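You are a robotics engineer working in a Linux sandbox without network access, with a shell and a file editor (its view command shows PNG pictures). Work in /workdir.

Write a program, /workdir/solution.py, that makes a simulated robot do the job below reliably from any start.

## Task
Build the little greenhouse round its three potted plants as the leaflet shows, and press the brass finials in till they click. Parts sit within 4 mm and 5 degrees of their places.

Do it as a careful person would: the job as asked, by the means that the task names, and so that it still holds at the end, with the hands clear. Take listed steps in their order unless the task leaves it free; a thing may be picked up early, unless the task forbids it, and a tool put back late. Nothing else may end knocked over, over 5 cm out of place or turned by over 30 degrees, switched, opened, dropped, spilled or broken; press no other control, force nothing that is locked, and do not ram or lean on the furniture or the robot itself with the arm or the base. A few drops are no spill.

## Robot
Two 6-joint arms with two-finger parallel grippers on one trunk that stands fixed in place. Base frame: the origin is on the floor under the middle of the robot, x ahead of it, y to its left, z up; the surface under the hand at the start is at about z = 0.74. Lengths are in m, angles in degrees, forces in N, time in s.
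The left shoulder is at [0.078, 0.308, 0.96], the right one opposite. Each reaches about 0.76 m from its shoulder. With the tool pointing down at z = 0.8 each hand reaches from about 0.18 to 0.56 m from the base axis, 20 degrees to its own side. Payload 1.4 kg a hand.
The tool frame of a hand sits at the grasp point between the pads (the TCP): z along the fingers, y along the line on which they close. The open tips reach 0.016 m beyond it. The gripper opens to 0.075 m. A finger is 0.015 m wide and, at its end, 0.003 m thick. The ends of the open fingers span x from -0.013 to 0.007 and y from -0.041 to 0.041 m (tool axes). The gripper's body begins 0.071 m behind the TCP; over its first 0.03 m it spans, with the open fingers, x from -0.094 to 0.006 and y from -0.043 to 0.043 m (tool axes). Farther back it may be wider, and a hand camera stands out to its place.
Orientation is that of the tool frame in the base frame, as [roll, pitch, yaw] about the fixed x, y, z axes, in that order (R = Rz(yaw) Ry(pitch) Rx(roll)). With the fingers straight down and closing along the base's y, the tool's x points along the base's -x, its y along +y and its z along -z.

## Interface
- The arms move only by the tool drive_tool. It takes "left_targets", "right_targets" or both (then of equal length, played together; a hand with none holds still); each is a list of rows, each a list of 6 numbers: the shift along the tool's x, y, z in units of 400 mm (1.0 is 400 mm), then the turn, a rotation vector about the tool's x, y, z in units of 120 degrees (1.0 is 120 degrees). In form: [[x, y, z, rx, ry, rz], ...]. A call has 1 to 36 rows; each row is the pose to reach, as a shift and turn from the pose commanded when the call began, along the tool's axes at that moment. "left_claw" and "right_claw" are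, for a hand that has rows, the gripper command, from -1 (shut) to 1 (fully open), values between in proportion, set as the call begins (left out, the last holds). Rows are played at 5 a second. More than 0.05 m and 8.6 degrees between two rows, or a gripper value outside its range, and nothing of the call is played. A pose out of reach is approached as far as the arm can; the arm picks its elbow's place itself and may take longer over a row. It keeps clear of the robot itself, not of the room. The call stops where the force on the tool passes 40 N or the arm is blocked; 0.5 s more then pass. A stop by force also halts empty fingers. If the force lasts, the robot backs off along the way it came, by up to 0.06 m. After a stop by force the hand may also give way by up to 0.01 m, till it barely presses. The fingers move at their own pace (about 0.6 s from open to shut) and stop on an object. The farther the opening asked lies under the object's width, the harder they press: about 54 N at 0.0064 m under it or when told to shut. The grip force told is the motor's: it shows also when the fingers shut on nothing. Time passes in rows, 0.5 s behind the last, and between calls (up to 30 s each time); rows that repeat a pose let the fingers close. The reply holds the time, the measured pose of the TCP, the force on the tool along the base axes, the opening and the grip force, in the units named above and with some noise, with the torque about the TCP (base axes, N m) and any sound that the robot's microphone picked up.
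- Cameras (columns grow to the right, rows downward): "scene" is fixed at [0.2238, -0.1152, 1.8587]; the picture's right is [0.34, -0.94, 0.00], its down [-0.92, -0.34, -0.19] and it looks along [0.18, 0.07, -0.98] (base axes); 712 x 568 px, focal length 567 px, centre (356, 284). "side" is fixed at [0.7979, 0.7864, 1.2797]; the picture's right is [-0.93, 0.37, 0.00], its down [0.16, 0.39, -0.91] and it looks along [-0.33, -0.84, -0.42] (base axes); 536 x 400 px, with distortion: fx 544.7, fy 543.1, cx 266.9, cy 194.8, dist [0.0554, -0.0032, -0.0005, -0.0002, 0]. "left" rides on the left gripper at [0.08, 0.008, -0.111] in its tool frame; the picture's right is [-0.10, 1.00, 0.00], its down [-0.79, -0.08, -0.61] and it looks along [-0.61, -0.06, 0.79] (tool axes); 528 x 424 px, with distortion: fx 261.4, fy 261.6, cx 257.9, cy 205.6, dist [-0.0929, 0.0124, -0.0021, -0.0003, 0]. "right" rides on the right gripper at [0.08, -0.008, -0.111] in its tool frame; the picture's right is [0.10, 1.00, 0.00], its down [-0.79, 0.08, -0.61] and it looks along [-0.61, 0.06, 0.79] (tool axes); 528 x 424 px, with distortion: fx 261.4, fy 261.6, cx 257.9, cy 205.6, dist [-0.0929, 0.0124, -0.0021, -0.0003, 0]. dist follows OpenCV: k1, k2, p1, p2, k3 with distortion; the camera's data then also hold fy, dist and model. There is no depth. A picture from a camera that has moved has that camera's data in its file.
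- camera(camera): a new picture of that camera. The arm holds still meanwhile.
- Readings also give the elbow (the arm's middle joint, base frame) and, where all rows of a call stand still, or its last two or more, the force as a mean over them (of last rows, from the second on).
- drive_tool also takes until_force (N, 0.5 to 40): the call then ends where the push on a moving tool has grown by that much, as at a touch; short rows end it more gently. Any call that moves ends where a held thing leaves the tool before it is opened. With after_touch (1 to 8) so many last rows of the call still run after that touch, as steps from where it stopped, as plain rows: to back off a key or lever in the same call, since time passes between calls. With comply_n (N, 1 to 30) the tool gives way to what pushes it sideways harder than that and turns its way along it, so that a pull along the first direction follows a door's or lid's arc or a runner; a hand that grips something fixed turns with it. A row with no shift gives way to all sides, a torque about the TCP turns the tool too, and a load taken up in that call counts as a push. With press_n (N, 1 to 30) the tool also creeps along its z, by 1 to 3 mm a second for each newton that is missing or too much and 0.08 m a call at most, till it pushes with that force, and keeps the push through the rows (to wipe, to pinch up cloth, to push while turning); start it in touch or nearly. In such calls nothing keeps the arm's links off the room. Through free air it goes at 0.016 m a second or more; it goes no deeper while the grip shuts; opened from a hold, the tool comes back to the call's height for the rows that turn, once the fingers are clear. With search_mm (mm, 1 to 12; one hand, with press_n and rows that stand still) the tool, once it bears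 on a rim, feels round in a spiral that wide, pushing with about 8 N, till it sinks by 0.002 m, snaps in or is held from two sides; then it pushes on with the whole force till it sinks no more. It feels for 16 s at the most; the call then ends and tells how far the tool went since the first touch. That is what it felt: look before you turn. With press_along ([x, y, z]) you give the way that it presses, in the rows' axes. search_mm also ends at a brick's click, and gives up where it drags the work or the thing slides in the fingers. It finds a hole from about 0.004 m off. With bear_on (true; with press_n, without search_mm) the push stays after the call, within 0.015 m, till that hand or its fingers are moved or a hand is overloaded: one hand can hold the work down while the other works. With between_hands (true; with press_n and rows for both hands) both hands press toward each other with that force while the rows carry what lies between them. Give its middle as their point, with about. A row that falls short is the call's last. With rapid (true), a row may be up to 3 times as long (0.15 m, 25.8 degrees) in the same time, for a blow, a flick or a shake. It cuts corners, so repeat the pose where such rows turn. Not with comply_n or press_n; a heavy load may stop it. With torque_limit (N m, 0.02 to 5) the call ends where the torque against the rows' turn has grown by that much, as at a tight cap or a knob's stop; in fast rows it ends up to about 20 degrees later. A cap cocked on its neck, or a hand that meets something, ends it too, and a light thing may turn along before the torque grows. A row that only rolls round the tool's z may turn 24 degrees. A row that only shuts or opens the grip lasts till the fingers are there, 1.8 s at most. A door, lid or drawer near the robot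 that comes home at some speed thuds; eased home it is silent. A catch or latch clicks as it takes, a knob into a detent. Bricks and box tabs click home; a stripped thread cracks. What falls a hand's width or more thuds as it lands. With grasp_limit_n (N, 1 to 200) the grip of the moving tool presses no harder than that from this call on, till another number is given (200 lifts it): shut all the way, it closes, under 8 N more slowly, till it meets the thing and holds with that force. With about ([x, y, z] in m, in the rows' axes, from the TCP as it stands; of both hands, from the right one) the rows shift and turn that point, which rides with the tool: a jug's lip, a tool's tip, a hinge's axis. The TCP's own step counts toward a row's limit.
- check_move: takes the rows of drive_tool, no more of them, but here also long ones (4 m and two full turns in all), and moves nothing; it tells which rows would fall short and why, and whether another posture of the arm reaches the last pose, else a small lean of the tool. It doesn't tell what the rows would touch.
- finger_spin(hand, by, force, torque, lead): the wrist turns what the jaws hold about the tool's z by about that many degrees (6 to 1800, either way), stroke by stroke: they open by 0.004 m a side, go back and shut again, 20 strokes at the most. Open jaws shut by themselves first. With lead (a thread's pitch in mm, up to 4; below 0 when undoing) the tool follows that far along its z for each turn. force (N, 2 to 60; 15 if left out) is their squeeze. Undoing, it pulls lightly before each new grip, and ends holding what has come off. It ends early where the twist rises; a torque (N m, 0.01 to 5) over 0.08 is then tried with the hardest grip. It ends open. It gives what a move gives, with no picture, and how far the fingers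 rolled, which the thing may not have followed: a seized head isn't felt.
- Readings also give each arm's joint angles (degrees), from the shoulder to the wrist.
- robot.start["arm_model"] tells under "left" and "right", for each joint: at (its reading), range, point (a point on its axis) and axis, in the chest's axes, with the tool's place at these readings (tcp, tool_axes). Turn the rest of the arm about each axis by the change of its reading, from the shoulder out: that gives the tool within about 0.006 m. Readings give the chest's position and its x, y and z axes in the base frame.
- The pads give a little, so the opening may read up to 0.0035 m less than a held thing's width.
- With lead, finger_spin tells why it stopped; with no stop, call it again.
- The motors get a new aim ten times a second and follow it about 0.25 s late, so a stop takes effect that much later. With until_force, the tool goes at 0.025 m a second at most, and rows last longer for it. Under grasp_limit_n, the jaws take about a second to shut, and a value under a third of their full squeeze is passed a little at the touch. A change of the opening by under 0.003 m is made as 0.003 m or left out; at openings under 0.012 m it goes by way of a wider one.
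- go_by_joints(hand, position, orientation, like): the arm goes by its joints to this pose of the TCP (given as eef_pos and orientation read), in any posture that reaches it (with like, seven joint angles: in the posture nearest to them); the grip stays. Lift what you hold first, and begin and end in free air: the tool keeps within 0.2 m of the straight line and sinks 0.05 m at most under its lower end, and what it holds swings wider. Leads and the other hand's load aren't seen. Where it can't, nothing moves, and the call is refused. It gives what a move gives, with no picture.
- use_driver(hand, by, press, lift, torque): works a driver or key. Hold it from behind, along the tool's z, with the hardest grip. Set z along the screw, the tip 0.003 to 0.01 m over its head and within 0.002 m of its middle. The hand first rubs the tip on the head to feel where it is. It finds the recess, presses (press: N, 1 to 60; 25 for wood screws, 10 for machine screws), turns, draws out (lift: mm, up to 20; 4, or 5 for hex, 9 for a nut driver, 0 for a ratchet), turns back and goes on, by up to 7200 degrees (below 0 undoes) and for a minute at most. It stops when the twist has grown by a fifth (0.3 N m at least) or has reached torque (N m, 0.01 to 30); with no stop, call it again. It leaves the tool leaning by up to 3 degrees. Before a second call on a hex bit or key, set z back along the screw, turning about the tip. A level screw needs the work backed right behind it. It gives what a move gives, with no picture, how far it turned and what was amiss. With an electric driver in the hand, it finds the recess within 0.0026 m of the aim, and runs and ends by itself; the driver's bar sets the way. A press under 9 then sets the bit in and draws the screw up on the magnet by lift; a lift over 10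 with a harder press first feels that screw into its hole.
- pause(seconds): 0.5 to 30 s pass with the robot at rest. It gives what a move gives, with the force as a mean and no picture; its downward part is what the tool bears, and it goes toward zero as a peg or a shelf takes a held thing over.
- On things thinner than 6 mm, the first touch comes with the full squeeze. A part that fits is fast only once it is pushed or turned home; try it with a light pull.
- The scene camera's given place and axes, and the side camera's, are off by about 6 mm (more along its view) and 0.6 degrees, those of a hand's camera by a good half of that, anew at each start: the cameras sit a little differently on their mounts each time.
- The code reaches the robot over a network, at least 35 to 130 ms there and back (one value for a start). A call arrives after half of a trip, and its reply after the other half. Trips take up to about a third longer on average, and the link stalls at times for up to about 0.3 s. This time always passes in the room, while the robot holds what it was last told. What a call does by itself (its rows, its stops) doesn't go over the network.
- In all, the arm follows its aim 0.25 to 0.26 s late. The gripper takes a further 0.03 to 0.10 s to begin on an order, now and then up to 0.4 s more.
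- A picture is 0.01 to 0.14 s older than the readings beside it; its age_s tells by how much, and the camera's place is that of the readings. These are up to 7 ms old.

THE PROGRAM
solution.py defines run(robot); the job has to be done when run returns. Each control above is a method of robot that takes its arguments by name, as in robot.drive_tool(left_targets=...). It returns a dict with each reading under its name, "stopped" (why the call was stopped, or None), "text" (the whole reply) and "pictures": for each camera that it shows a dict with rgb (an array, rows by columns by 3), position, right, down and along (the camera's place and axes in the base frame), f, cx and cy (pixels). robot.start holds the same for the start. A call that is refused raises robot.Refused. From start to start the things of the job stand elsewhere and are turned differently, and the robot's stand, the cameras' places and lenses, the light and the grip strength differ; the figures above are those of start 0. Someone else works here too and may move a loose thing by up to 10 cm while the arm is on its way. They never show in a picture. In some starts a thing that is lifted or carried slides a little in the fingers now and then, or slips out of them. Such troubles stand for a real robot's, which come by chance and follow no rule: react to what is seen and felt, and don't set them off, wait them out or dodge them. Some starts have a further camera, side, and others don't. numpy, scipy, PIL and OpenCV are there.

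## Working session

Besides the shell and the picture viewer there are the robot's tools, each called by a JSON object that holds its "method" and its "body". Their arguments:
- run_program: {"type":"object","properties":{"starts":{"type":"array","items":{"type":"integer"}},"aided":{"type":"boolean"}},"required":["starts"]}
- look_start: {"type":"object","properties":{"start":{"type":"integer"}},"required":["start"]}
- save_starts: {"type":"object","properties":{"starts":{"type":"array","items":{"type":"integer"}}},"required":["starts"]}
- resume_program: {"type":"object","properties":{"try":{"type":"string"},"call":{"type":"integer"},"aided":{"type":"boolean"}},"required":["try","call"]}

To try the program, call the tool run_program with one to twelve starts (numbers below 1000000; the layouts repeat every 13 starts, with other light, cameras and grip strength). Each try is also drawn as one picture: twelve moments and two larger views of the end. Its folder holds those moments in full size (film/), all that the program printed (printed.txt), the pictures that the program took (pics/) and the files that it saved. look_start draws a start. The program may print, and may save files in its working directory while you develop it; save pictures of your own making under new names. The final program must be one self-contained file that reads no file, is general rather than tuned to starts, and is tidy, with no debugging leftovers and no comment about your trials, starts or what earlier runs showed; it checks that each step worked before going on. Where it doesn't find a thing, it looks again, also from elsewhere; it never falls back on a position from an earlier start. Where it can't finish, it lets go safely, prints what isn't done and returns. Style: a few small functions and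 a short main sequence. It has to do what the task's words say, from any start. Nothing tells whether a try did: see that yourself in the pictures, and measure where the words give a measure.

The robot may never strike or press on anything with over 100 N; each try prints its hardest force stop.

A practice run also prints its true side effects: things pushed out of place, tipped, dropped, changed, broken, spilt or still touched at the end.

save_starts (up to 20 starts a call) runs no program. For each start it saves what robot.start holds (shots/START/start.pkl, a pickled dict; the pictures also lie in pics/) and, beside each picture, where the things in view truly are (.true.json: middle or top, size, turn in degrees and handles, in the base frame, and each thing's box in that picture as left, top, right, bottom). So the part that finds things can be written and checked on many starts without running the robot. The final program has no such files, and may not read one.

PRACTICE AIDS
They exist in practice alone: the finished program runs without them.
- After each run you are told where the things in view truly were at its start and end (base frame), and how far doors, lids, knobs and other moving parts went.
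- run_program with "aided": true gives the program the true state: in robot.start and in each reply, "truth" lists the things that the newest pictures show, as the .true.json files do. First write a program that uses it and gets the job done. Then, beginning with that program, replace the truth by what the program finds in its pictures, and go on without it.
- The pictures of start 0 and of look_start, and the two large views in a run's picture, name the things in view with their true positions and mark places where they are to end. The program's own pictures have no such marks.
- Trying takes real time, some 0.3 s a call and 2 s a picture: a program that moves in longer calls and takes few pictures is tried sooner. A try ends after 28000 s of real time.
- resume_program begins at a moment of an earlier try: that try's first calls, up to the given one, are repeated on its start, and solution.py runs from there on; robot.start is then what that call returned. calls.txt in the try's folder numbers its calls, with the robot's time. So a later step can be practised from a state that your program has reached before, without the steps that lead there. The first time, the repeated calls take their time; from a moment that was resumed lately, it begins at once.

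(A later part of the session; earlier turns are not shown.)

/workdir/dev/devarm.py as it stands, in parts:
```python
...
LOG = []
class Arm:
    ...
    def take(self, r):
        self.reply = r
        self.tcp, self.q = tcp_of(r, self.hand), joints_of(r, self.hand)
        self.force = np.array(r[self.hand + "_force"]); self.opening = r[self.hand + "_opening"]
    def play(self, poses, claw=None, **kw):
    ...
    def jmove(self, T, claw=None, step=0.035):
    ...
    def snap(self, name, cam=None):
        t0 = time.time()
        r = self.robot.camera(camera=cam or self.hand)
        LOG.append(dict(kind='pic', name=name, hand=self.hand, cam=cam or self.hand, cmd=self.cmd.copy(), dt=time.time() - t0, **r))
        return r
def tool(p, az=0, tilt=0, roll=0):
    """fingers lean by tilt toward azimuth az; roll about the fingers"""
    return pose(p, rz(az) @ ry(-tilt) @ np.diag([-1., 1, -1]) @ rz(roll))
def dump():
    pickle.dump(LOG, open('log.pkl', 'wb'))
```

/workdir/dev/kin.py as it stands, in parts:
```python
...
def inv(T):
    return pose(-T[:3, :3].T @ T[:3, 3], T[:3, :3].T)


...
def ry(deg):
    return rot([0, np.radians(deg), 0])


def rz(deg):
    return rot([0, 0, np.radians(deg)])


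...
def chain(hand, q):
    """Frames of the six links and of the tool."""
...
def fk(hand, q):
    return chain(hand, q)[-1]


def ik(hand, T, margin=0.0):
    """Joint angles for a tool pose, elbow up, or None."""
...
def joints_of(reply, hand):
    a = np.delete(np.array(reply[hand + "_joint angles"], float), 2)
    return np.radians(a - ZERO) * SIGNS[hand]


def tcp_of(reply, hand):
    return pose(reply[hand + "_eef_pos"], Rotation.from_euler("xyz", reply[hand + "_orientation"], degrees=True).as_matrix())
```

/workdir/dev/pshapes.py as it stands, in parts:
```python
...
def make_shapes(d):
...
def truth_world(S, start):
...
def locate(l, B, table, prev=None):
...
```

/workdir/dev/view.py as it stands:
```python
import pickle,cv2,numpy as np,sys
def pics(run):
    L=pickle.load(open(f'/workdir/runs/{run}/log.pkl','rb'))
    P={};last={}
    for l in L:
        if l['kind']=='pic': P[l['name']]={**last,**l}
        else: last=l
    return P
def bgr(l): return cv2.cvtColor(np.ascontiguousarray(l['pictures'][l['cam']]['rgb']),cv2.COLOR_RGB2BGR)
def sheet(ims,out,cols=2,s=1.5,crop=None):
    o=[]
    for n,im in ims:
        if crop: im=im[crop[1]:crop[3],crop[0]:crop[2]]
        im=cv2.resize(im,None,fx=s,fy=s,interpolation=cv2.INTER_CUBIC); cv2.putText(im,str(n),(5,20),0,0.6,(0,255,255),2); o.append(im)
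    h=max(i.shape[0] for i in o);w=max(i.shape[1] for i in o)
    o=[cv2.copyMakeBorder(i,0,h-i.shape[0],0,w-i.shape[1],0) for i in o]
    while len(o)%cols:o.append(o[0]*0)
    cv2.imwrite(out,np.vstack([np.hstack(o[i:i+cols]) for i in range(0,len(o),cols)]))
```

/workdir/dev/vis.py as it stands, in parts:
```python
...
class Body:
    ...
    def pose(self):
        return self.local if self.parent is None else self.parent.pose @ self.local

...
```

View /workdir/v/a.png

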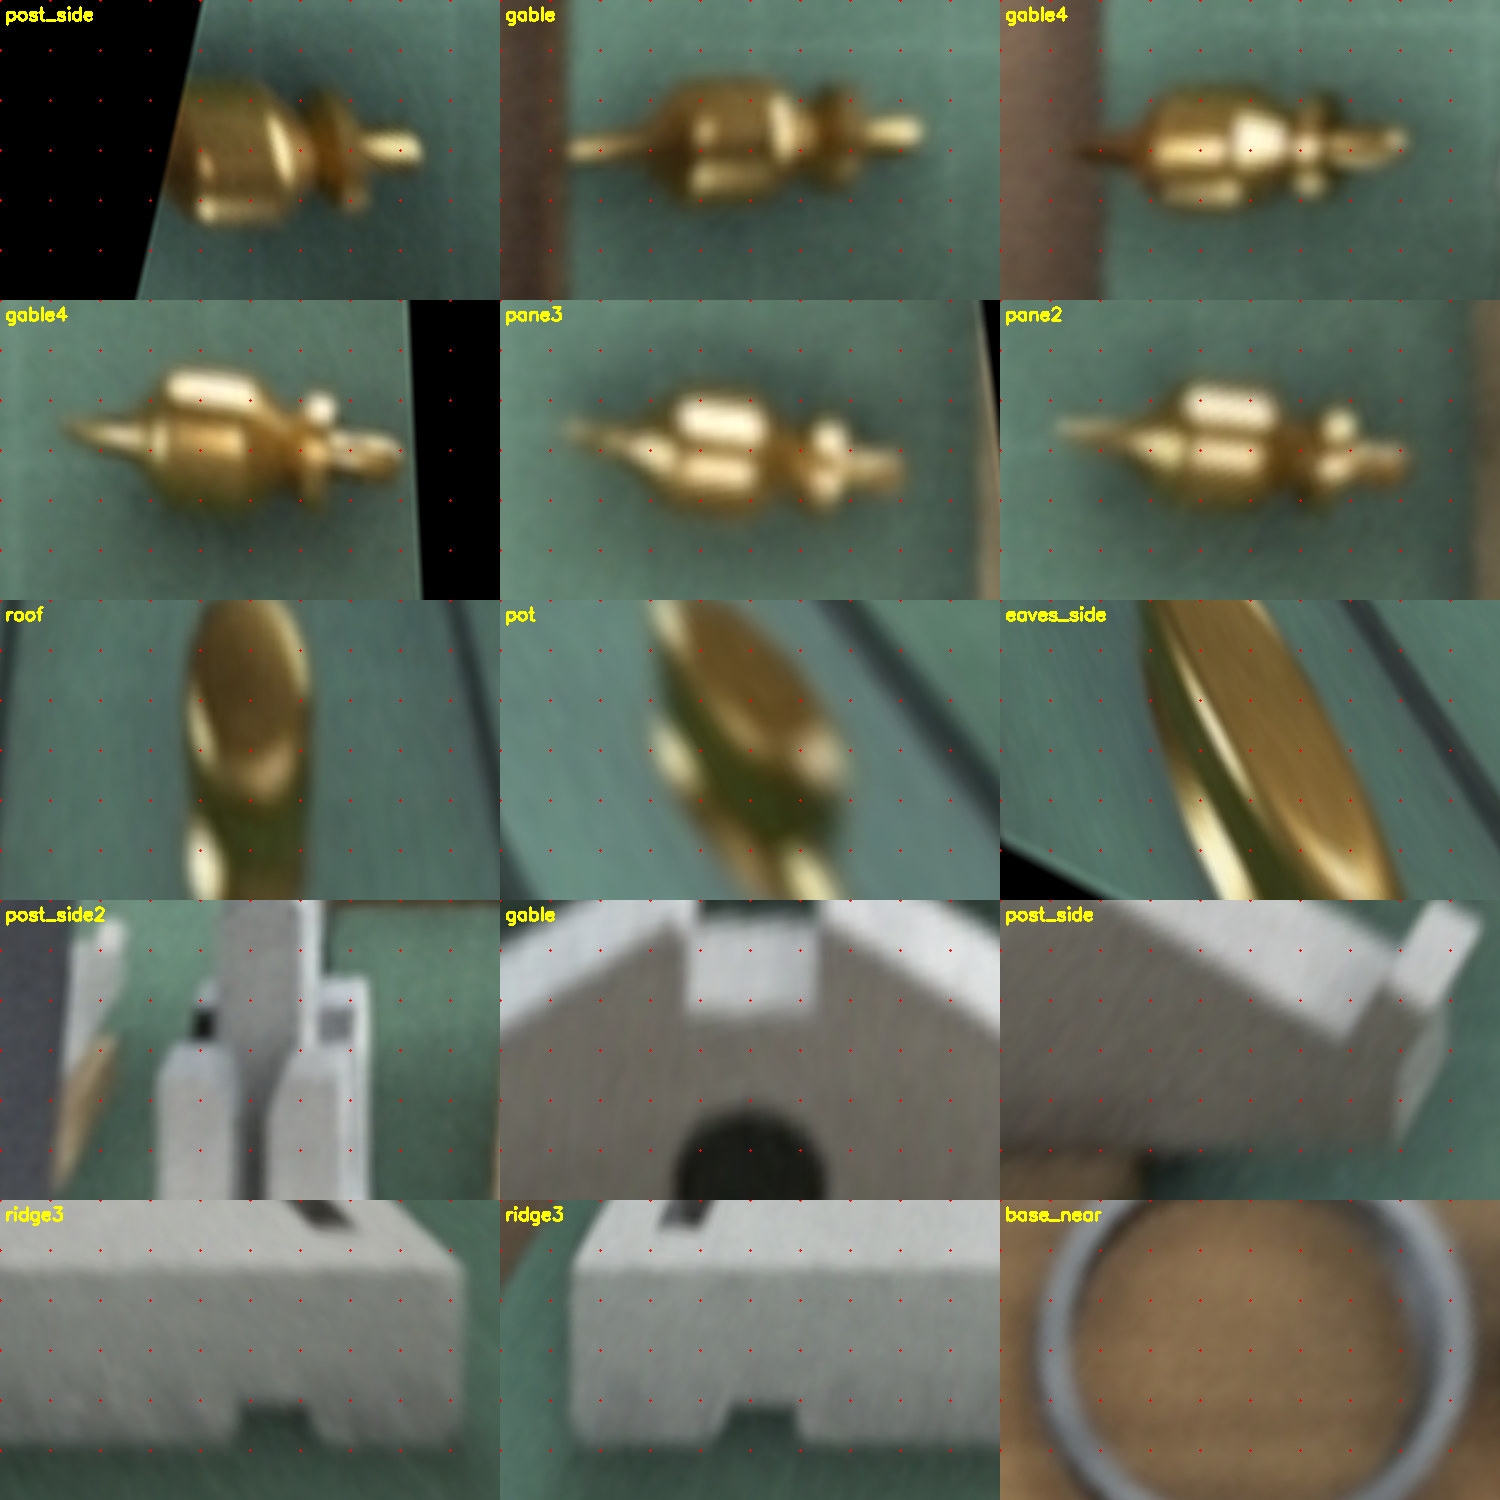

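View /workdir/start0/pics/000_scene.png

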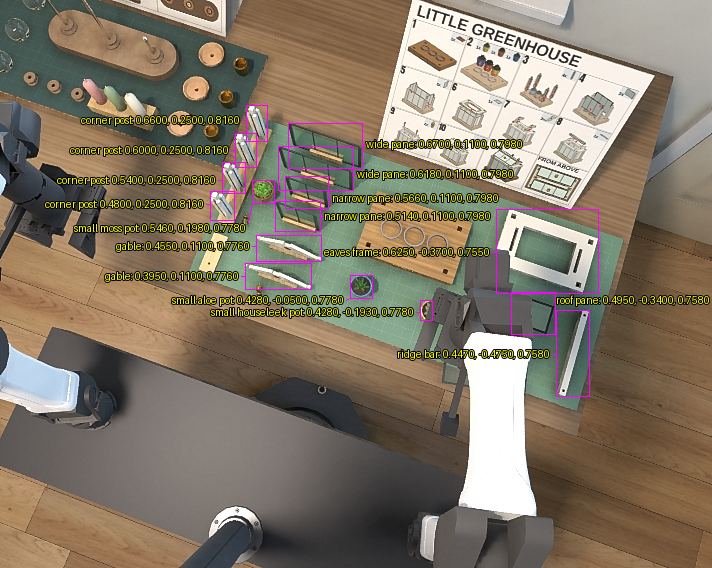

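```bash
cd /workdir; cat dev/e3.py; cat > dev/e4.py <<'EOF'
def run(robot):
    a = Arm(robot, 'right'); b = Arm(robot, 'left')
    T0 = tool((0.40, -0.06, 0.90), 30, 15, 0)
    q0 = ik('right', T0)
    e = Rotation.from_matrix(T0[:3, :3]).as_euler('xyz', degrees=True)
    a.jmove(tool((0.36, -0.12, 0.95), 25, 10, 0))
    r = robot.go_by_joints(hand='right', position=[float(v) for v in T0[:3, 3]], orientation=[float(v) for v in e])
    print(r['text']); a.take(r); a.cmd = T0.copy()
    a.play([T0] * 4); print(a.reply['text'])
    def J(ds): return a.play([fk('right', q0 + np.radians(d)) for d in ds])
    s = np.array([1, -1, 1, -1, 1, 1.0])
    J([-3 * s * k / 3 for k in (1, 2, 3)])
    steps = list(np.arange(-3, 2.01, 0.25)) + list(np.arange(2, -3.01, -0.25))
    for i, v in enumerate(steps):
        J([v * s] * 2); a.snap(f'st{i}')
    # ramps
    rng = np.random.default_rng(0)
    for n in (2, 4, 8):
        for i in range(5):
            d = rng.uniform(-0.4, 0.4, 6)
            s = np.array([1, 1, -1, -1, 1, 1.0])
            amp = np.array([2, 4.5, 3.5, 3.5, 3, 3])
            J([d - amp * s * 0.5, d - amp * s, d - amp * s] + [d - amp * s * (1 - k / n) for k in range(1, n + 1)] + [d])
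            a.snap(f'ramp{n}_{i}')
    dump()
EOF
cat dev/kin.py dev/devarm.py dev/e4.py > solution.py
```

```text
def run(robot):
    R = Arm(robot, 'right')
    R.jmove(tool((0.42, -0.05, 0.87), 30, 20))
    q0 = ik('right', R.cmd)
    for j in range(5):
        e = np.eye(6)[j]
        R.play([fk('right', q0 + np.radians(s) * e) for s in (1, 2, 3, 3.3, 3.5, 3.5)])
        for k in range(28):
            R.play([fk('right', q0 + np.radians(3.5 + 0.07 * k) * e)]); LOG[-1]['tag'] = f's{j}'
        R.jmove(fk('right', q0))
    rng = np.random.default_rng(0)
    d = np.radians([0.4, 1.6, 1.1, 1.0, 0.8, 0.6])
    for mode in range(2):
        q = q0.copy()
        for k in range(20):
            q = q0 + np.radians(rng.uniform(-0.5, 0.5, 6))
            if mode == 0: amp = [2.2, -2.2, 2.0, -1.9, 1.8, -1.7, 1.6, -1.5, 1.4, -1.3, 1.2, -1.1, 1.0, -0.9, 0]
            else: amp = [1.5, 1.5, -1.4, -1.4, 1.3, 1.3, -1.2, -1.2, 1.1, 1.1, -1.0, -1.0, 0.9, 0.9, -0.8, -0.8, 0]
            R.play([fk('right', q + a * d * [1, 1, -1, 1, 1, 1]) for a in amp]); LOG[-1]['tag'] = f'd{mode}'
    dump()
```

{"method": "run_program", "body": {"starts": [1]}}

```text
start 1: the program ran to its end; ended at 86 s after 118 calls; force stops 0; side effects: none; picture: runs/006_start1/film.png
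truly, at the start (base frame, m): small aloe pot middle [0.343, -0.107, 0.778], turned -30.0 degrees; small moss pot middle [0.261, 0.081, 0.778], turned -154.0 degrees; small houseleek pot middle [0.302, -0.008, 0.778], turned 85.0 degrees; corner post middle [0.56, 0.35, 0.816], turned -90.0 degrees; corner post middle [0.5, 0.35, 0.816], turned -90.0 degrees; corner post middle [0.44, 0.35, 0.816], turned -90.0 degrees; corner post middle [0.38, 0.35, 0.816], turned -90.0 degrees; wide pane middle [0.57, 0.21, 0.798], turned -90.0 degrees; narrow pane middle [0.466, 0.21, 0.798], turned -90.0 degrees; wide pane middle [0.518, 0.21, 0.798], turned -90.0 degrees; narrow pane middle [0.414, 0.21, 0.798], turned -90.0 degrees; eaves frame middle [0.525, -0.27, 0.755], turned -90.0 degrees; ridge bar middle [0.347, -0.375, 0.758], turned 0.0 degrees; gable middle [0.355, 0.21, 0.776], turned -90.0 degrees; roof pane middle [0.395, -0.24, 0.758], turned -90.0 degrees; gable middle [0.295, 0.21, 0.776], turned -90.0 degrees
truly, at the end (base frame, m): small aloe pot middle [0.343, -0.107, 0.778], turned -30.0 degrees; small moss pot middle [0.261, 0.081, 0.778], turned -154.0 degrees; small houseleek pot middle [0.302, -0.008, 0.778], turned 85.0 degrees; corner post middle [0.56, 0.35, 0.816], turned -90.0 degrees; corner post middle [0.5, 0.35, 0.816], turned -90.0 degrees; corner post middle [0.44, 0.35, 0.816], turned -90.0 degrees; corner post middle [0.38, 0.35, 0.816], turned -90.0 degrees; wide pane middle [0.57, 0.21, 0.798], turned -90.0 degrees; narrow pane middle [0.466, 0.21, 0.798], turned -90.0 degrees; wide pane middle [0.518, 0.21, 0.798], turned -90.0 degrees; narrow pane middle [0.414, 0.21, 0.798], turned -90.0 degrees; eaves frame middle [0.525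, -0.27, 0.755], turned -90.0 degrees; ridge bar middle [0.347, -0.375, 0.758], turned 0.0 degrees; gable middle [0.355, 0.21, 0.776], turned -90.0 degrees; roof pane middle [0.395, -0.24, 0.758], turned -90.0 degrees; gable middle [0.295, 0.21, 0.776], turned -90.0 degrees
time: 2.5
left_eef_pos: [0.2726, 0.4467, 0.9655]
left_orientation: [-179.9, -1.1, -179.1]
left_force: [0.5, 0.2, -0.2]
left_torque: [0.01, 0.02, 0.03]
left_opening: 0.075
left_grasp_force: 0.1
left_joint angles: [-29.7, 6.2, 0.0, 101.6, 73.3, 90.4, -28.8]
left_elbow: [0.1019, 0.3239, 1.2221]
right_eef_pos: [0.3871, -0.067, 0.8972]
right_orientation: [179.4, 12.1, -150.8]
right_force: [-2.0, -1.7, -0.7]
right_torque: [-0.04, 0.04, -0.05]
right_opening: 0.075
right_grasp_force: 0.1
right_joint angles: [35.1, 28.7, 0.0, 86.5, 52.7, 90.7, 5.7]
right_elbow: [0.18, -0.2161, 1.1919]
chest position: [0.0001, -0.0001, 0.9599]
chest axes: [[1.0, 0.0, 0.0], [0.0, 1.0, 0.0], [0.0, 0.0, 1.0]]
time: 3.9
left_eef_pos: [0.2726, 0.4466, 0.9654]
left_orientation: [-179.9, -1.1, -179.1]
left_force: [0.1, -0.9, 0.3]
left_mean force: [0.36, -0.08, 0.28]
left_torque: [0.0, -0.01, 0.01]
left_opening: 0.075
left_grasp_force: 0.1
left_joint angles: [-29.6, 6.2, 0.0, 101.6, 73.3, 90.4, -28.8]
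left_elbow: [0.1019, 0.3239, 1.2221]
right_eef_pos: [0.3919, -0.0632, 0.8979]
right_orientation: [179.3, 13.6, -150.7]
right_force: [-2.2, -1.1, -1.7]
right_mean force: [-2.19, -1.66, -0.51]
right_torque: [0.0, 0.05, 0.0]
right_opening: 0.075
right_grasp_force: 0.1
right_joint angles: [35.2, 28.7, 0.0, 86.4, 51.3, 90.7, 5.7]
right_elbow: [0.1802, -0.215, 1.1919]
right joints allow a turn about the tool's z of: [110.0, -120.0]
chest position: [0.0001, -0.0001, 0.9599]
chest axes: [[1.0, 0.0, 0.0], [0.0, 1.0, 0.0], [0.0, 0.0, 1.0]]
```

```bash
cd /workdir; cat > dev/c3.py <<'EOF'
exec(open('/workdir/dev/b1.py').read().split("if __name__")[0])
S=make_shapes(D);kit,B,table=truth_world(S,1)
P=pics('006_start1');prev=None;rows={}
for n,l in P.items():
    v,mov,L,scene=locate(l,B,table,prev); prev=inv(tcp_of(l,'right'))@mov.local
    qc=np.degrees(ik('right',l['cmd']));qr=np.degrees(ik('right',tcp_of(l,'right')));qj=np.degrees(joints_of(l,'right'));qt=np.degrees(ik('right',mov.local))
    rows[n]=(qc,qr,qj,qt,mov.local[:3,3],l['cmd'][:3,3],l['right_force'],l['right_torque'])
pickle.dump(rows,open('/workdir/dev/c3.pkl','wb'))
q0=np.degrees(ik('right',pose((0.40,-0.06,0.90),rz(30)@ry(-15)@np.diag([-1.,1,-1]))))
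for n,(qc,qr,qj,qt,p,pc,F,M) in rows.items():
    if n.startswith('st'): print(n,np.round((qc-q0)[0],2),'read',qj-q0,'true-read',qt-qj)
    else: print(n,'lag',qj-qc,'true-cmd',qt-qc,(p-pc)*1000)
EOF
python dev/c3.py
```

```text
st0 -3.0 read [-2.82  1.62 -1.91  2.43 -2.35 -2.35] true-read [ 0.59  2.67 -2.74  1.97 -1.69 -0.22]
st1 -2.75 read [-2.72  1.62 -1.91  2.43 -2.35 -2.35] true-read [ 0.5   2.67 -2.79  2.02 -1.71 -0.26]
st2 -2.5 read [-2.52  1.62 -2.01  2.43 -2.35 -2.25] true-read [ 0.25  2.78 -2.85  2.11 -1.63 -0.33]
st3 -2.25 read [-2.42  1.62 -2.01  2.43 -2.25 -2.25] true-read [ 0.2   2.69 -2.71  1.99 -1.78 -0.32]
st4 -2.0 read [-2.22  1.62 -2.01  2.43 -2.35 -2.25] true-read [ 0.22  2.8  -2.85  2.02 -1.72 -0.32]
st5 -1.75 read [-2.22  1.62 -2.01  2.43 -2.15 -2.15] true-read [ 0.22  2.83 -2.88  2.04 -1.92 -0.46]
st6 -1.5 read [-1.92  1.62 -2.01  2.13 -2.05 -1.95] true-read [ 0.16  2.71 -2.72  2.02 -1.79 -0.56]
st7 -1.25 read [-1.52  1.62 -2.01  2.03 -1.85 -1.75] true-read [ 0.13  2.83 -2.84  2.06 -1.83 -0.51]
st8 -1.0 read [-1.32  1.62 -2.01  2.03 -1.65 -1.65] true-read [ 0.12  2.82 -2.88  2.08 -1.87 -0.52]
st9 -0.75 read [-1.02  1.62 -2.01  1.93 -1.45 -1.35] true-read [ 0.14  2.74 -2.76  2.14 -1.82 -0.61]
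st10 -0.5 read [-0.82  1.52 -1.51  1.43 -1.05 -1.25] true-read [ 0.08  2.88 -2.79  2.06 -1.84 -0.58]
st11 -0.25 read [-0.52  1.52 -1.51  1.33 -0.75 -1.05] true-read [ 0.15  2.83 -2.78  2.06 -1.81 -0.52]
st12 0.0 read [-0.22  1.52 -1.41  1.23 -0.75 -0.65] true-read [ 0.15  2.93 -3.1   2.22 -1.8  -0.61]
st13 0.25 read [ 0.08  1.52 -0.71  0.73 -0.65 -0.25] true-read [ 0.16  2.89 -2.83  2.07 -1.97 -0.45]
st14 0.5 read [ 0.38  1.42 -0.61  0.63 -0.45 -0.05] true-read [ 0.08  2.94 -2.82  2.06 -1.86 -0.53]
st15 0.75 read [ 0.48  1.12  0.09 -0.07  0.05  0.05] true-read [ 0.13  2.91 -2.79  2.14 -1.96 -0.48]
st16 1.0 read [ 0.58  0.72  0.29 -0.27  0.45  0.15] true-read [ 0.1   2.91 -2.83  2.12 -1.89 -0.52]
st17 1.25 read [ 0.98  0.72  0.29 -0.27  0.45  0.45] true-read [ 0.13  3.   -2.92  2.13 -1.85 -0.52]
st18 1.5 read [ 1.18  0.42  0.69 -0.67  0.75  0.55] true-read [ 0.09  2.89 -2.79  2.08 -1.94 -0.57]
st19 1.75 read [ 1.18  0.22  0.69 -0.67  1.35  0.75] true-read [ 0.21  2.99 -2.87  2.09 -1.91 -0.56]
st20 2.0 read [ 1.58  0.02  1.09 -0.97  1.45  1.15] true-read [ 0.08  3.05 -2.99  2.14 -1.98 -0.63]
st21 2.0 read [ 1.58 -0.28  1.39 -1.27  1.55  1.45] true-read [ 0.08  2.87 -2.68  1.97 -1.94 -0.64]
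st22 1.75 read [ 1.58 -0.28  1.39 -1.27  1.45  1.35] true-read [ 0.1   2.84 -2.64  1.97 -1.85 -0.5 ]
st23 1.5 read [ 1.38 -0.28  1.39 -1.27  1.45  1.35] true-read [ 0.33  2.91 -2.73  1.99 -1.86 -0.49]
st24 1.25 read [ 1.28 -0.28  1.39 -1.27  1.45  1.35] true-read [ 0.43  2.79 -2.56  1.88 -1.8  -0.5 ]
st25 1.0 read [ 1.28 -0.28  1.39 -1.27  1.35  1.25] true-read [ 0.4   2.81 -2.62  1.92 -1.68 -0.42]
st26 0.75 read [ 1.08 -0.28  1.39 -1.27  1.35  1.25] true-read [ 0.46  2.91 -2.72  1.93 -1.71 -0.37]
st27 0.5 read [ 0.88 -0.28  1.39 -1.27  1.25  1.15] true-read [ 0.44  2.86 -2.8   2.03 -1.6  -0.46]
st28 0.25 read [ 0.58 -0.28  1.19 -0.87  0.95  0.95] true-read [ 0.51  2.83 -2.78  1.95 -1.63 -0.5 ]
st29 0.0 read [ 0.38 -0.18  1.09 -0.77  0.65  0.65] true-read [ 0.48  2.72 -2.68  1.99 -1.66 -0.39]
st30 -0.25 read [ 0.18 -0.18  1.09 -0.77  0.35  0.45] true-read [ 0.47  2.86 -2.95  2.14 -1.61 -0.39]
st31 -0.5 read [-0.02 -0.18  0.59 -0.27 -0.05  0.25] true-read [ 0.5   2.75 -2.74  1.94 -1.63 -0.45]
st32 -0.75 read [-0.32 -0.18  0.59  0.03 -0.15  0.05] true-read [ 0.61  2.72 -2.77  2.03 -1.67 -0.31]
st33 -1.0 read [-0.62 -0.18  0.29  0.23 -0.15 -0.15] true-read [ 0.45  2.76 -2.84  2.04 -1.59 -0.47]
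st34 -1.25 read [-0.82 -0.08 -0.21  0.63 -0.45 -0.35] true-read [ 0.45  2.67 -2.69  2.   -1.57 -0.38]
st35 -1.5 read [-1.02  0.02 -0.21  0.73 -0.75 -0.45] true-read [ 0.49  2.76 -2.86  2.   -1.61 -0.43]
st36 -1.75 read [-1.32  0.22 -0.31  0.73 -1.05 -1.05] true-read [ 0.54  2.67 -2.71  1.94 -1.68 -0.36]
st37 -2.0 read [-1.52  0.42 -0.41  0.73 -1.35 -1.25] true-read [ 0.57  2.67 -2.72  2.01 -1.58 -0.36]
st38 -2.25 read [-1.72  1.02 -1.31  1.63 -1.85 -1.35] true-read [ 0.5   2.78 -2.89  1.98 -1.64 -0.37]
st39 -2.5 read [-2.02  1.12 -1.31  1.63 -1.85 -1.65] true-read [ 0.49  2.68 -2.94  2.16 -1.7  -0.35]
st40 -2.75 read [-2.32  1.52 -1.71  2.03 -2.35 -1.95] true-read [ 0.57  2.66 -2.62  1.93 -1.72 -0.16]
st41 -3.0 read [-2.62  1.82 -2.01  2.23 -2.35 -2.25] true-read [ 0.59  2.83 -2.98  2.2  -1.73 -0.22]
ramp2_0 lag [-0.23 -1.    0.86  1.12 -0.5  -0.88] true-cmd [-0.1   1.71 -1.91  3.2  -2.4  -1.41] [  0.24 -10.56  -3.85]
ramp2_1 lag [-0.41 -1.27  1.36  0.78 -0.5  -0.75] true-cmd [-0.27  1.51 -1.44  2.82 -2.4  -1.3 ] [  0.37 -11.81  -4.17]
ramp2_2 lag [-0.21 -1.31  1.41  0.89 -0.84 -0.68] true-cmd [-0.13  1.38 -1.28  3.   -2.7  -1.25] [ -0.79 -12.47  -4.22]
ramp2_3 lag [-0.16 -1.32  1.07  1.03 -0.59 -0.67] true-cmd [ 0.02  1.35 -1.63  3.11 -2.49 -1.16] [ -0.75 -10.25  -2.49]
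ramp2_4 lag [-0.12 -1.09  0.89  0.95 -0.6  -0.57] true-cmd [-0.    1.6  -1.71  3.   -2.45 -1.07] [-0.26 -9.95 -3.57]
ramp4_0 lag [-0.38 -1.09  0.88  1.06 -0.57 -0.8 ] true-cmd [-0.23  1.59 -1.77  3.11 -2.37 -1.34] [  0.51 -11.3   -3.4 ]
ramp4_1 lag [-0.11 -1.49  1.64  0.55 -0.81 -0.6 ] true-cmd [ 0.07  1.27 -1.11  2.62 -2.71 -1.1 ] [ -0.98 -10.74  -3.94]
ramp4_2 lag [-0.4  -1.15  0.98  1.02 -0.53 -0.85] true-cmd [-0.31  1.52 -1.73  3.13 -2.34 -1.46] [  0.63 -11.94  -3.  ]
ramp4_3 lag [-0.19 -1.55  1.16  0.74 -0.85 -0.69] true-cmd [-0.    1.16 -1.72  2.98 -2.64 -1.22] [  0.56 -10.1   -0.62]
ramp4_4 lag [-0.29 -0.9   0.73  1.2  -0.63 -0.69] true-cmd [-0.24  1.83 -2.02  3.29 -2.47 -1.32] [  0.86 -11.47  -3.81]
ramp8_0 lag [-0.35 -1.34  1.22  0.97 -0.69 -0.48] true-cmd [-0.3   1.42 -1.6   3.1  -2.45 -1.04] [  0.27 -12.07  -3.02]
ramp8_1 lag [-0.38 -1.24  1.1   1.05 -0.55 -0.49] true-cmd [-0.23  1.4  -1.54  2.99 -2.49 -0.96] [  0.1  -11.68  -3.18]
ramp8_2 lag [-0.48 -1.15  0.89  0.99 -0.65 -0.64] true-cmd [-0.36  1.68 -2.    3.11 -2.46 -1.23] [  1.93 -11.67  -2.98]
ramp8_3 lag [-0.38 -1.05  0.88  1.03 -0.57 -0.68] true-cmd [-0.22  1.65 -1.85  3.12 -2.37 -1.22] [  0.73 -11.06  -3.44]
ramp8_4 lag [-0.46 -1.17  0.82  1.19 -0.64 -0.53] true-cmd [-0.31  1.52 -1.98  3.38 -2.53 -1.04] [  0.88 -12.03  -1.86]
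```

```bash
cd /workdir; cat > dev/c4.py <<'EOF'
import sys; sys.path.insert(0,'/workdir/dev')
from view import *
exec(open('/workdir/dev/kin.py').read())
np.set_printoptions(precision=2,suppress=True,linewidth=200)
def jac(h,q):
    F=chain(h,q);p=F[-1][:3,3]
    return np.array([np.r_[np.cross(T[:3,a],p-T[:3,3]),T[:3,a]] for T,a in zip(F,(2,1,1,1,2,0))]).T
P=pics('006_start1');X=[];Y=[]
for n,l in P.items():
    q=joints_of(l,'right');qc=ik('right',l['cmd'])
    tau=-jac('right',q).T@np.r_[l.get('right_mean force',l['right_force']),l['right_torque']]
    X.append(np.degrees(qc-q));Y.append(tau)
    print(n,X[-1],tau,(tcp_of(l,'right')[:3,3]-l['cmd'][:3,3])*1000,l['time'])
X=np.array(X);Y=np.array(Y)
for j in range(6):
    c=np.polyfit(X[:,j],Y[:,j],1);print(j,c[0]*57.3,c[1],np.std(Y[:,j]-np.polyval(c,X[:,j])))
EOF
python dev/c4.py
```

```text
st0 [-0.18  1.38 -1.09  0.57 -0.65 -0.65] [-0.07 -0.61 -1.5  -1.04 -0.1  -0.04] [-3.42  2.62  4.38] 6.1
st1 [-0.03  1.13 -0.84  0.32 -0.4  -0.4 ] [ 0.08 -0.63 -1.48 -1.01 -0.03 -0.03] [-2.29  0.83  3.99] 7.1
st2 [ 0.02  0.88 -0.49  0.07 -0.15 -0.25] [ 0.11 -0.45 -0.94 -0.63  0.01  0.01] [-1.35 -0.44  3.6 ] 8.2
st3 [ 0.17  0.63 -0.24 -0.18 -0.   -0.  ] [-0.09  0.23  0.14 -0.04  0.01  0.  ] [-0.59 -2.01  3.21] 9.3
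st4 [ 0.22  0.38  0.01 -0.43  0.35  0.25] [ 0.35 -0.11 -0.38 -0.3   0.13  0.02] [ 0.09 -2.77  2.41] 10.3
st5 [ 0.47  0.13  0.26 -0.68  0.4   0.4 ] [ 0.26 -0.34 -0.72 -0.5   0.15  0.06] [ 1.39 -4.82  1.9 ] 11.4
st6 [ 0.42 -0.12  0.51 -0.63  0.55  0.45] [0.1  0.54 1.02 0.65 0.08 0.05] [ 2.2  -4.46  1.59] 12.5
st7 [ 0.27 -0.37  0.76 -0.78  0.6   0.5 ] [ 0.1   0.13  0.67  0.53  0.08 -0.03] [ 2.32 -3.49  0.87] 13.5
st8 [ 0.32 -0.62  1.01 -1.03  0.65  0.65] [0.14 0.09 0.76 0.65 0.09 0.02] [ 2.77 -4.02  0.35] 14.6
st9 [ 0.27 -0.87  1.26 -1.18  0.7   0.6 ] [0.3  0.64 0.89 0.43 0.17 0.08] [ 2.23 -3.53 -0.38] 15.7
st10 [ 0.32 -1.02  1.01 -0.93  0.55  0.75] [0.32 0.54 1.24 0.85 0.16 0.07] [ 2.6  -3.93 -3.02] 16.7
st11 [ 0.27 -1.27  1.26 -1.08  0.5   0.8 ] [0.1  0.38 1.01 0.72 0.07 0.05] [ 2.59 -3.12 -3.46] 17.8
st12 [ 0.22 -1.52  1.41 -1.23  0.75  0.65] [-0.17  0.32  1.04  0.78 -0.03 -0.02] [ 2.5 -3.3 -4.4] 18.9
st13 [ 0.17 -1.77  0.96 -0.98  0.9   0.5 ] [0.09 0.42 1.37 1.05 0.07 0.03] [ 1.52 -4.07 -8.05] 19.9
st14 [ 0.12 -1.92  1.11 -1.13  0.95  0.55] [0.03 0.11 1.05 0.93 0.05 0.02] [ 1.36 -4.23 -8.7 ] 21.0
st15 [ 0.27 -1.87  0.66 -0.68  0.7   0.7 ] [0.33 0.45 1.6  1.25 0.15 0.02] [  1.12  -4.78 -10.06] 22.1
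st16 [ 0.42 -1.72  0.71 -0.73  0.55  0.85] [0.14 0.39 1.68 1.33 0.1  0.05] [ 2.09 -5.32 -8.83] 23.1
st17 [ 0.27 -1.97  0.96 -0.98  0.8   0.8 ] [-0.11  0.38  1.09  0.8  -0.02 -0.  ] [ 1.88 -4.54 -9.5 ] 24.2
st18 [ 0.32 -1.92  0.81 -0.83  0.75  0.95] [0.46 0.42 1.37 1.01 0.23 0.06] [ 2.18 -5.36 -9.68] 25.3
st19 [ 0.57 -1.97  1.06 -1.08  0.4   1.  ] [0.23 0.47 1.56 1.18 0.1  0.04] [ 2.5  -5.36 -9.06] 26.4
st20 [ 0.42 -2.02  0.91 -1.03  0.55  0.85] [0.43 0.65 1.56 1.08 0.21 0.04] [ 1.73 -5.45 -9.94] 27.4
st21 [ 0.42 -1.72  0.61 -0.73  0.45  0.55] [0.16 0.3  1.3  0.98 0.08 0.04] [ 1.63 -5.35 -9.44] 28.5
st22 [ 0.17 -1.47  0.36 -0.48  0.3   0.4 ] [-0.07  0.1   0.69  0.62 -0.01  0.  ] [-0.   -3.36 -8.86] 29.5
st23 [ 0.12 -1.22  0.11 -0.23  0.05  0.15] [ 0.03 -0.05  0.61  0.6   0.04 -0.  ] [-0.82 -1.86 -8.18] 30.6
st24 [-0.03 -0.97 -0.14  0.02 -0.2  -0.1 ] [ 0.25 -0.38 -0.27 -0.02  0.1   0.02] [-1.92 -0.74 -7.7 ] 31.7
st25 [-0.28 -0.72 -0.39  0.27 -0.35 -0.25] [ 0.2  -0.69 -0.61 -0.16  0.05 -0.01] [-3.21  1.18 -7.03] 32.7
st26 [-0.33 -0.47 -0.64  0.52 -0.6  -0.5 ] [-0.06 -0.15  0.07  0.15 -0.08 -0.06] [-3.68  2.62 -6.36] 33.8
st27 [-0.38 -0.22 -0.89  0.77 -0.75 -0.65] [-0.17 -0.72 -0.85 -0.35 -0.1   0.  ] [-4.24  3.27 -5.5 ] 34.9
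st28 [-0.33  0.03 -0.94  0.62 -0.7  -0.7 ] [-0.35 -0.7  -1.3  -0.79 -0.16 -0.03] [-4.48  3.03 -4.05] 35.9
st29 [-0.38  0.18 -1.09  0.77 -0.65 -0.65] [-0.04 -0.7  -0.96 -0.47 -0.06 -0.01] [-4.7  2.7 -3.4] 37.2
st30 [-0.43  0.43 -1.34  1.02 -0.6  -0.7 ] [-0.25 -0.73 -1.11 -0.59 -0.13 -0.08] [-4.61  3.28 -2.66] 38.3
st31 [-0.48  0.68 -1.09  0.77 -0.45 -0.75] [-0.31 -0.38 -1.19 -0.88 -0.16 -0.01] [-4.2   3.67 -0.12] 39.3
st32 [-0.43  0.93 -1.34  0.72 -0.6  -0.8 ] [-0.28 -0.73 -1.41 -0.91 -0.14 -0.09] [-5.47  3.47  0.72] 40.4
st33 [-0.38  1.18 -1.29  0.77 -0.85 -0.85] [ 0.06 -0.66 -1.61 -1.12 -0.02 -0.04] [-4.53  3.68  2.45] 41.5
st34 [-0.43  1.33 -1.04  0.62 -0.8  -0.9 ] [ 0.03 -0.54 -1.43 -1.01 -0.04 -0.05] [-4.58  4.21  4.37] 42.5
st35 [-0.48  1.48 -1.29  0.77 -0.75 -1.05] [-0.08 -0.88 -1.78 -1.16 -0.1  -0.07] [-4.6   4.64  4.59] 43.6
st36 [-0.43  1.53 -1.44  1.02 -0.7  -0.7 ] [-0.32 -0.52 -1.43 -1.03 -0.18 -0.09] [-4.01  4.18  4.  ] 44.7
st37 [-0.48  1.58 -1.59  1.27 -0.65 -0.75] [-0.28 -0.99 -1.88 -1.18 -0.14 -0.06] [-4.01  4.53  4.11] 45.8
st38 [-0.53  1.23 -0.94  0.62 -0.4  -0.9 ] [-0.02 -0.63 -1.75 -1.31 -0.05 -0.03] [-3.29  4.39  4.11] 46.8
st39 [-0.48  1.38 -1.19  0.87 -0.65 -0.85] [-0.1  -0.66 -1.71 -1.25 -0.11 -0.04] [-3.55  4.36  4.6 ] 47.9
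st40 [-0.43  1.23 -1.04  0.72 -0.4  -0.8 ] [-0.22 -0.42 -1.33 -1.01 -0.13 -0.05] [-3.39  3.63  3.59] 49.2
st41 [-0.38  1.18 -0.99  0.77 -0.65 -0.75] [-0.07 -0.37 -1.28 -0.98 -0.05 -0.05] [-3.42  4.52  3.58] 50.2
ramp2_0 [ 0.23  1.   -0.86 -1.12  0.5   0.88] [-0.04 -0.69 -1.46 -1.01  0.01  0.05] [-4.2  -7.89  2.64] 52.1
ramp2_1 [ 0.41  1.27 -1.36 -0.78  0.5   0.75] [ 0.27 -0.51 -1.52 -1.2   0.15  0.1 ] [-4.36 -8.97  2.24] 54.0
ramp2_2 [ 0.21  1.31 -1.41 -0.89  0.84  0.68] [ 0.07 -0.29 -1.16 -0.96  0.09  0.09] [-5.05 -9.53  2.08] 56.0
ramp2_3 [ 0.16  1.32 -1.07 -1.03  0.59  0.67] [-0.14 -0.37 -1.12 -0.9   0.    0.06] [-5.25 -7.62  3.89] 57.8
ramp2_4 [ 0.12  1.09 -0.89 -0.95  0.6   0.57] [ 0.4  -0.74 -1.58 -1.1   0.19  0.12] [-4.61 -7.22  2.53] 59.7
ramp4_0 [ 0.38  1.09 -0.88 -1.06  0.57  0.8 ] [-0.03 -0.72 -1.62 -1.15  0.03  0.03] [-3.66 -8.41  2.98] 61.9
ramp4_1 [ 0.11  1.49 -1.64 -0.55  0.81  0.6 ] [ 0.36 -0.67 -1.62 -1.19  0.21  0.07] [-5.48 -8.24  2.43] 64.2
ramp4_2 [ 0.4   1.15 -0.98 -1.02  0.53  0.85] [ 0.39 -0.7  -1.74 -1.27  0.18  0.11] [-3.6  -8.96  3.2 ] 66.5
ramp4_3 [ 0.19  1.55 -1.16 -0.74  0.85  0.69] [ 0.11 -0.45 -1.54 -1.24  0.07  0.07] [-3.76 -7.58  5.44] 68.8
ramp4_4 [ 0.29  0.9  -0.73 -1.2   0.63  0.69] [-0.13 -0.57 -1.49 -1.1  -0.02  0.06] [-3.72 -8.47  2.56] 71.0
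ramp8_0 [ 0.35  1.34 -1.22 -0.97  0.69  0.48] [-0.32 -0.52 -1.47 -1.13 -0.11  0.03] [-4.26 -9.39  3.42] 74.1
ramp8_1 [ 0.38  1.24 -1.1  -1.05  0.55  0.49] [ 0.38 -0.17 -1.04 -0.89  0.18  0.08] [-4.34 -8.81  3.14] 77.2
ramp8_2 [ 0.48  1.15 -0.89 -0.99  0.65  0.64] [-0.   -0.55 -1.32 -0.94  0.04  0.08] [-2.68 -8.93  3.49] 80.2
ramp8_3 [ 0.38  1.05 -0.88 -1.03  0.57  0.68] [ 0.28 -0.62 -1.6  -1.21  0.16  0.06] [-3.94 -8.25  2.84] 83.3
ramp8_4 [ 0.46  1.17 -0.82 -1.19  0.64  0.53] [-0.01 -0.61 -1.62 -1.23  0.05  0.05] [-3.66 -8.93  4.18] 86.4
0 21.011834992162363 0.02566544670368202 0.17543867321231837
1 -17.42711202314703 -0.20694236870081184 0.27480873745241385
2 69.15715496565451 -0.03772176349928317 0.4260202989763524
3 -24.55702714542108 -0.461246397286903 0.808574226357927
4 7.788895354921119 0.005226113322696189 0.07541859639292309
5 3.7571745463557193 0.005955665893166082 0.029646454251910134
```

```bash
cd /workdir; cat > dev/e5.py <<'EOF'
def run(robot):
    np.set_printoptions(precision=2, suppress=True, linewidth=200)
    a = Arm(robot, 'right')
    T0 = tool((0.45, -0.06, 0.87), 30, 25, 0)
    q0 = ik('right', T0)
    e = Rotation.from_matrix(T0[:3, :3]).as_euler('xyz', degrees=True)
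    a.jmove(tool((0.36, -0.12, 0.95), 25, 10, 0))
    r = robot.go_by_joints(hand='right', position=[float(v) for v in T0[:3, 3]], orientation=[float(v) for v in e])
    a.take(r); a.cmd = T0.copy()
    def J(ds, tag):
        a.play([fk('right', q0 + np.radians(d)) for d in ds]); LOG[-1]['tag'] = tag
    s = np.array([1, 1, -1, -1, 1, 1.0]); amp = np.array([2, 4.5, 3.5, 3.5, 3, 3]); n = 4
    def ramp(d, tag, n=4): J([d - amp * s * 0.5, d - amp * s, d - amp * s] + [d - amp * s * (1 - k / n) for k in range(1, n + 1)] + [d], tag)
    z = np.zeros(6)
    for i in range(6): ramp(z, 'same')
    for i in range(8): J([z], 'hold')
    for i in range(20): ramp(z + 0.1 * i * np.array([1, 0, 0, 0, 0, 0]), 'j1')
    for i in range(20): ramp(z + 0.1 * i * np.array([0, 0, 1, 0, 0, 0]), 'j3')
    for i in range(20): J([z + 0.1 * i * np.array([1, 0, 0, 0, 0, 0])] * 2, 'only1')
    for i in range(6): ramp(z, 'slow', 16)
    dump()
EOF
cat dev/kin.py dev/devarm.py dev/e5.py > solution.py
cat > dev/c5.py <<'EOF'
import sys,glob; sys.path.insert(0,'/workdir/dev')
from view import *
exec(open('/workdir/dev/kin.py').read())
np.set_printoptions(precision=2,suppress=True,linewidth=200)
L=pickle.load(open(sorted(glob.glob('/workdir/runs/*/log.pkl'))[-1],'rb'))
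for l in L:
    if 'tag' in l:
        q=joints_of(l,'right');qc=ik('right',l['cmd'])
        print(l['tag'],np.degrees(qc-q),(tcp_of(l,'right')[:3,3]-l['cmd'][:3,3])*1000,l['right_force'])
EOF
```

```text
(no output)
```

{"method": "run_program", "body": {"starts": [1]}}

```text
start 1: the program ran to its end; ended at 157 s after 82 calls; force stops 0; side effects: none; picture: runs/007_start1/film.png
truly, at the start (base frame, m): small aloe pot middle [0.343, -0.107, 0.778], turned -30.0 degrees; small moss pot middle [0.261, 0.081, 0.778], turned -154.0 degrees; small houseleek pot middle [0.302, -0.008, 0.778], turned 85.0 degrees; corner post middle [0.56, 0.35, 0.816], turned -90.0 degrees; corner post middle [0.5, 0.35, 0.816], turned -90.0 degrees; corner post middle [0.44, 0.35, 0.816], turned -90.0 degrees; corner post middle [0.38, 0.35, 0.816], turned -90.0 degrees; wide pane middle [0.57, 0.21, 0.798], turned -90.0 degrees; narrow pane middle [0.466, 0.21, 0.798], turned -90.0 degrees; wide pane middle [0.518, 0.21, 0.798], turned -90.0 degrees; narrow pane middle [0.414, 0.21, 0.798], turned -90.0 degrees; eaves frame middle [0.525, -0.27, 0.755], turned -90.0 degrees; ridge bar middle [0.347, -0.375, 0.758], turned 0.0 degrees; gable middle [0.355, 0.21, 0.776], turned -90.0 degrees; roof pane middle [0.395, -0.24, 0.758], turned -90.0 degrees; gable middle [0.295, 0.21, 0.776], turned -90.0 degrees
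truly, at the end (base frame, m): small aloe pot middle [0.343, -0.107, 0.778], turned -30.0 degrees; small moss pot middle [0.261, 0.081, 0.778], turned -154.0 degrees; small houseleek pot middle [0.302, -0.008, 0.778], turned 85.0 degrees; corner post middle [0.56, 0.35, 0.816], turned -90.0 degrees; corner post middle [0.5, 0.35, 0.816], turned -90.0 degrees; corner post middle [0.44, 0.35, 0.816], turned -90.0 degrees; corner post middle [0.38, 0.35, 0.816], turned -90.0 degrees; wide pane middle [0.57, 0.21, 0.798], turned -90.0 degrees; narrow pane middle [0.466, 0.21, 0.798], turned -90.0 degrees; wide pane middle [0.518, 0.21, 0.798], turned -90.0 degrees; narrow pane middle [0.414, 0.21, 0.798], turned -90.0 degrees; eaves frame middle [0.525, -0.27, 0.755], turned -90.0 degrees; ridge bar middle [0.347, -0.375, 0.758], turned 0.0 degrees; gable middle [0.355, 0.21, 0.776], turned -90.0 degrees; roof pane middle [0.395, -0.24, 0.758], turned -90.0 degrees; gable middle [0.295, 0.21, 0.776], turned -90.0 degrees
```

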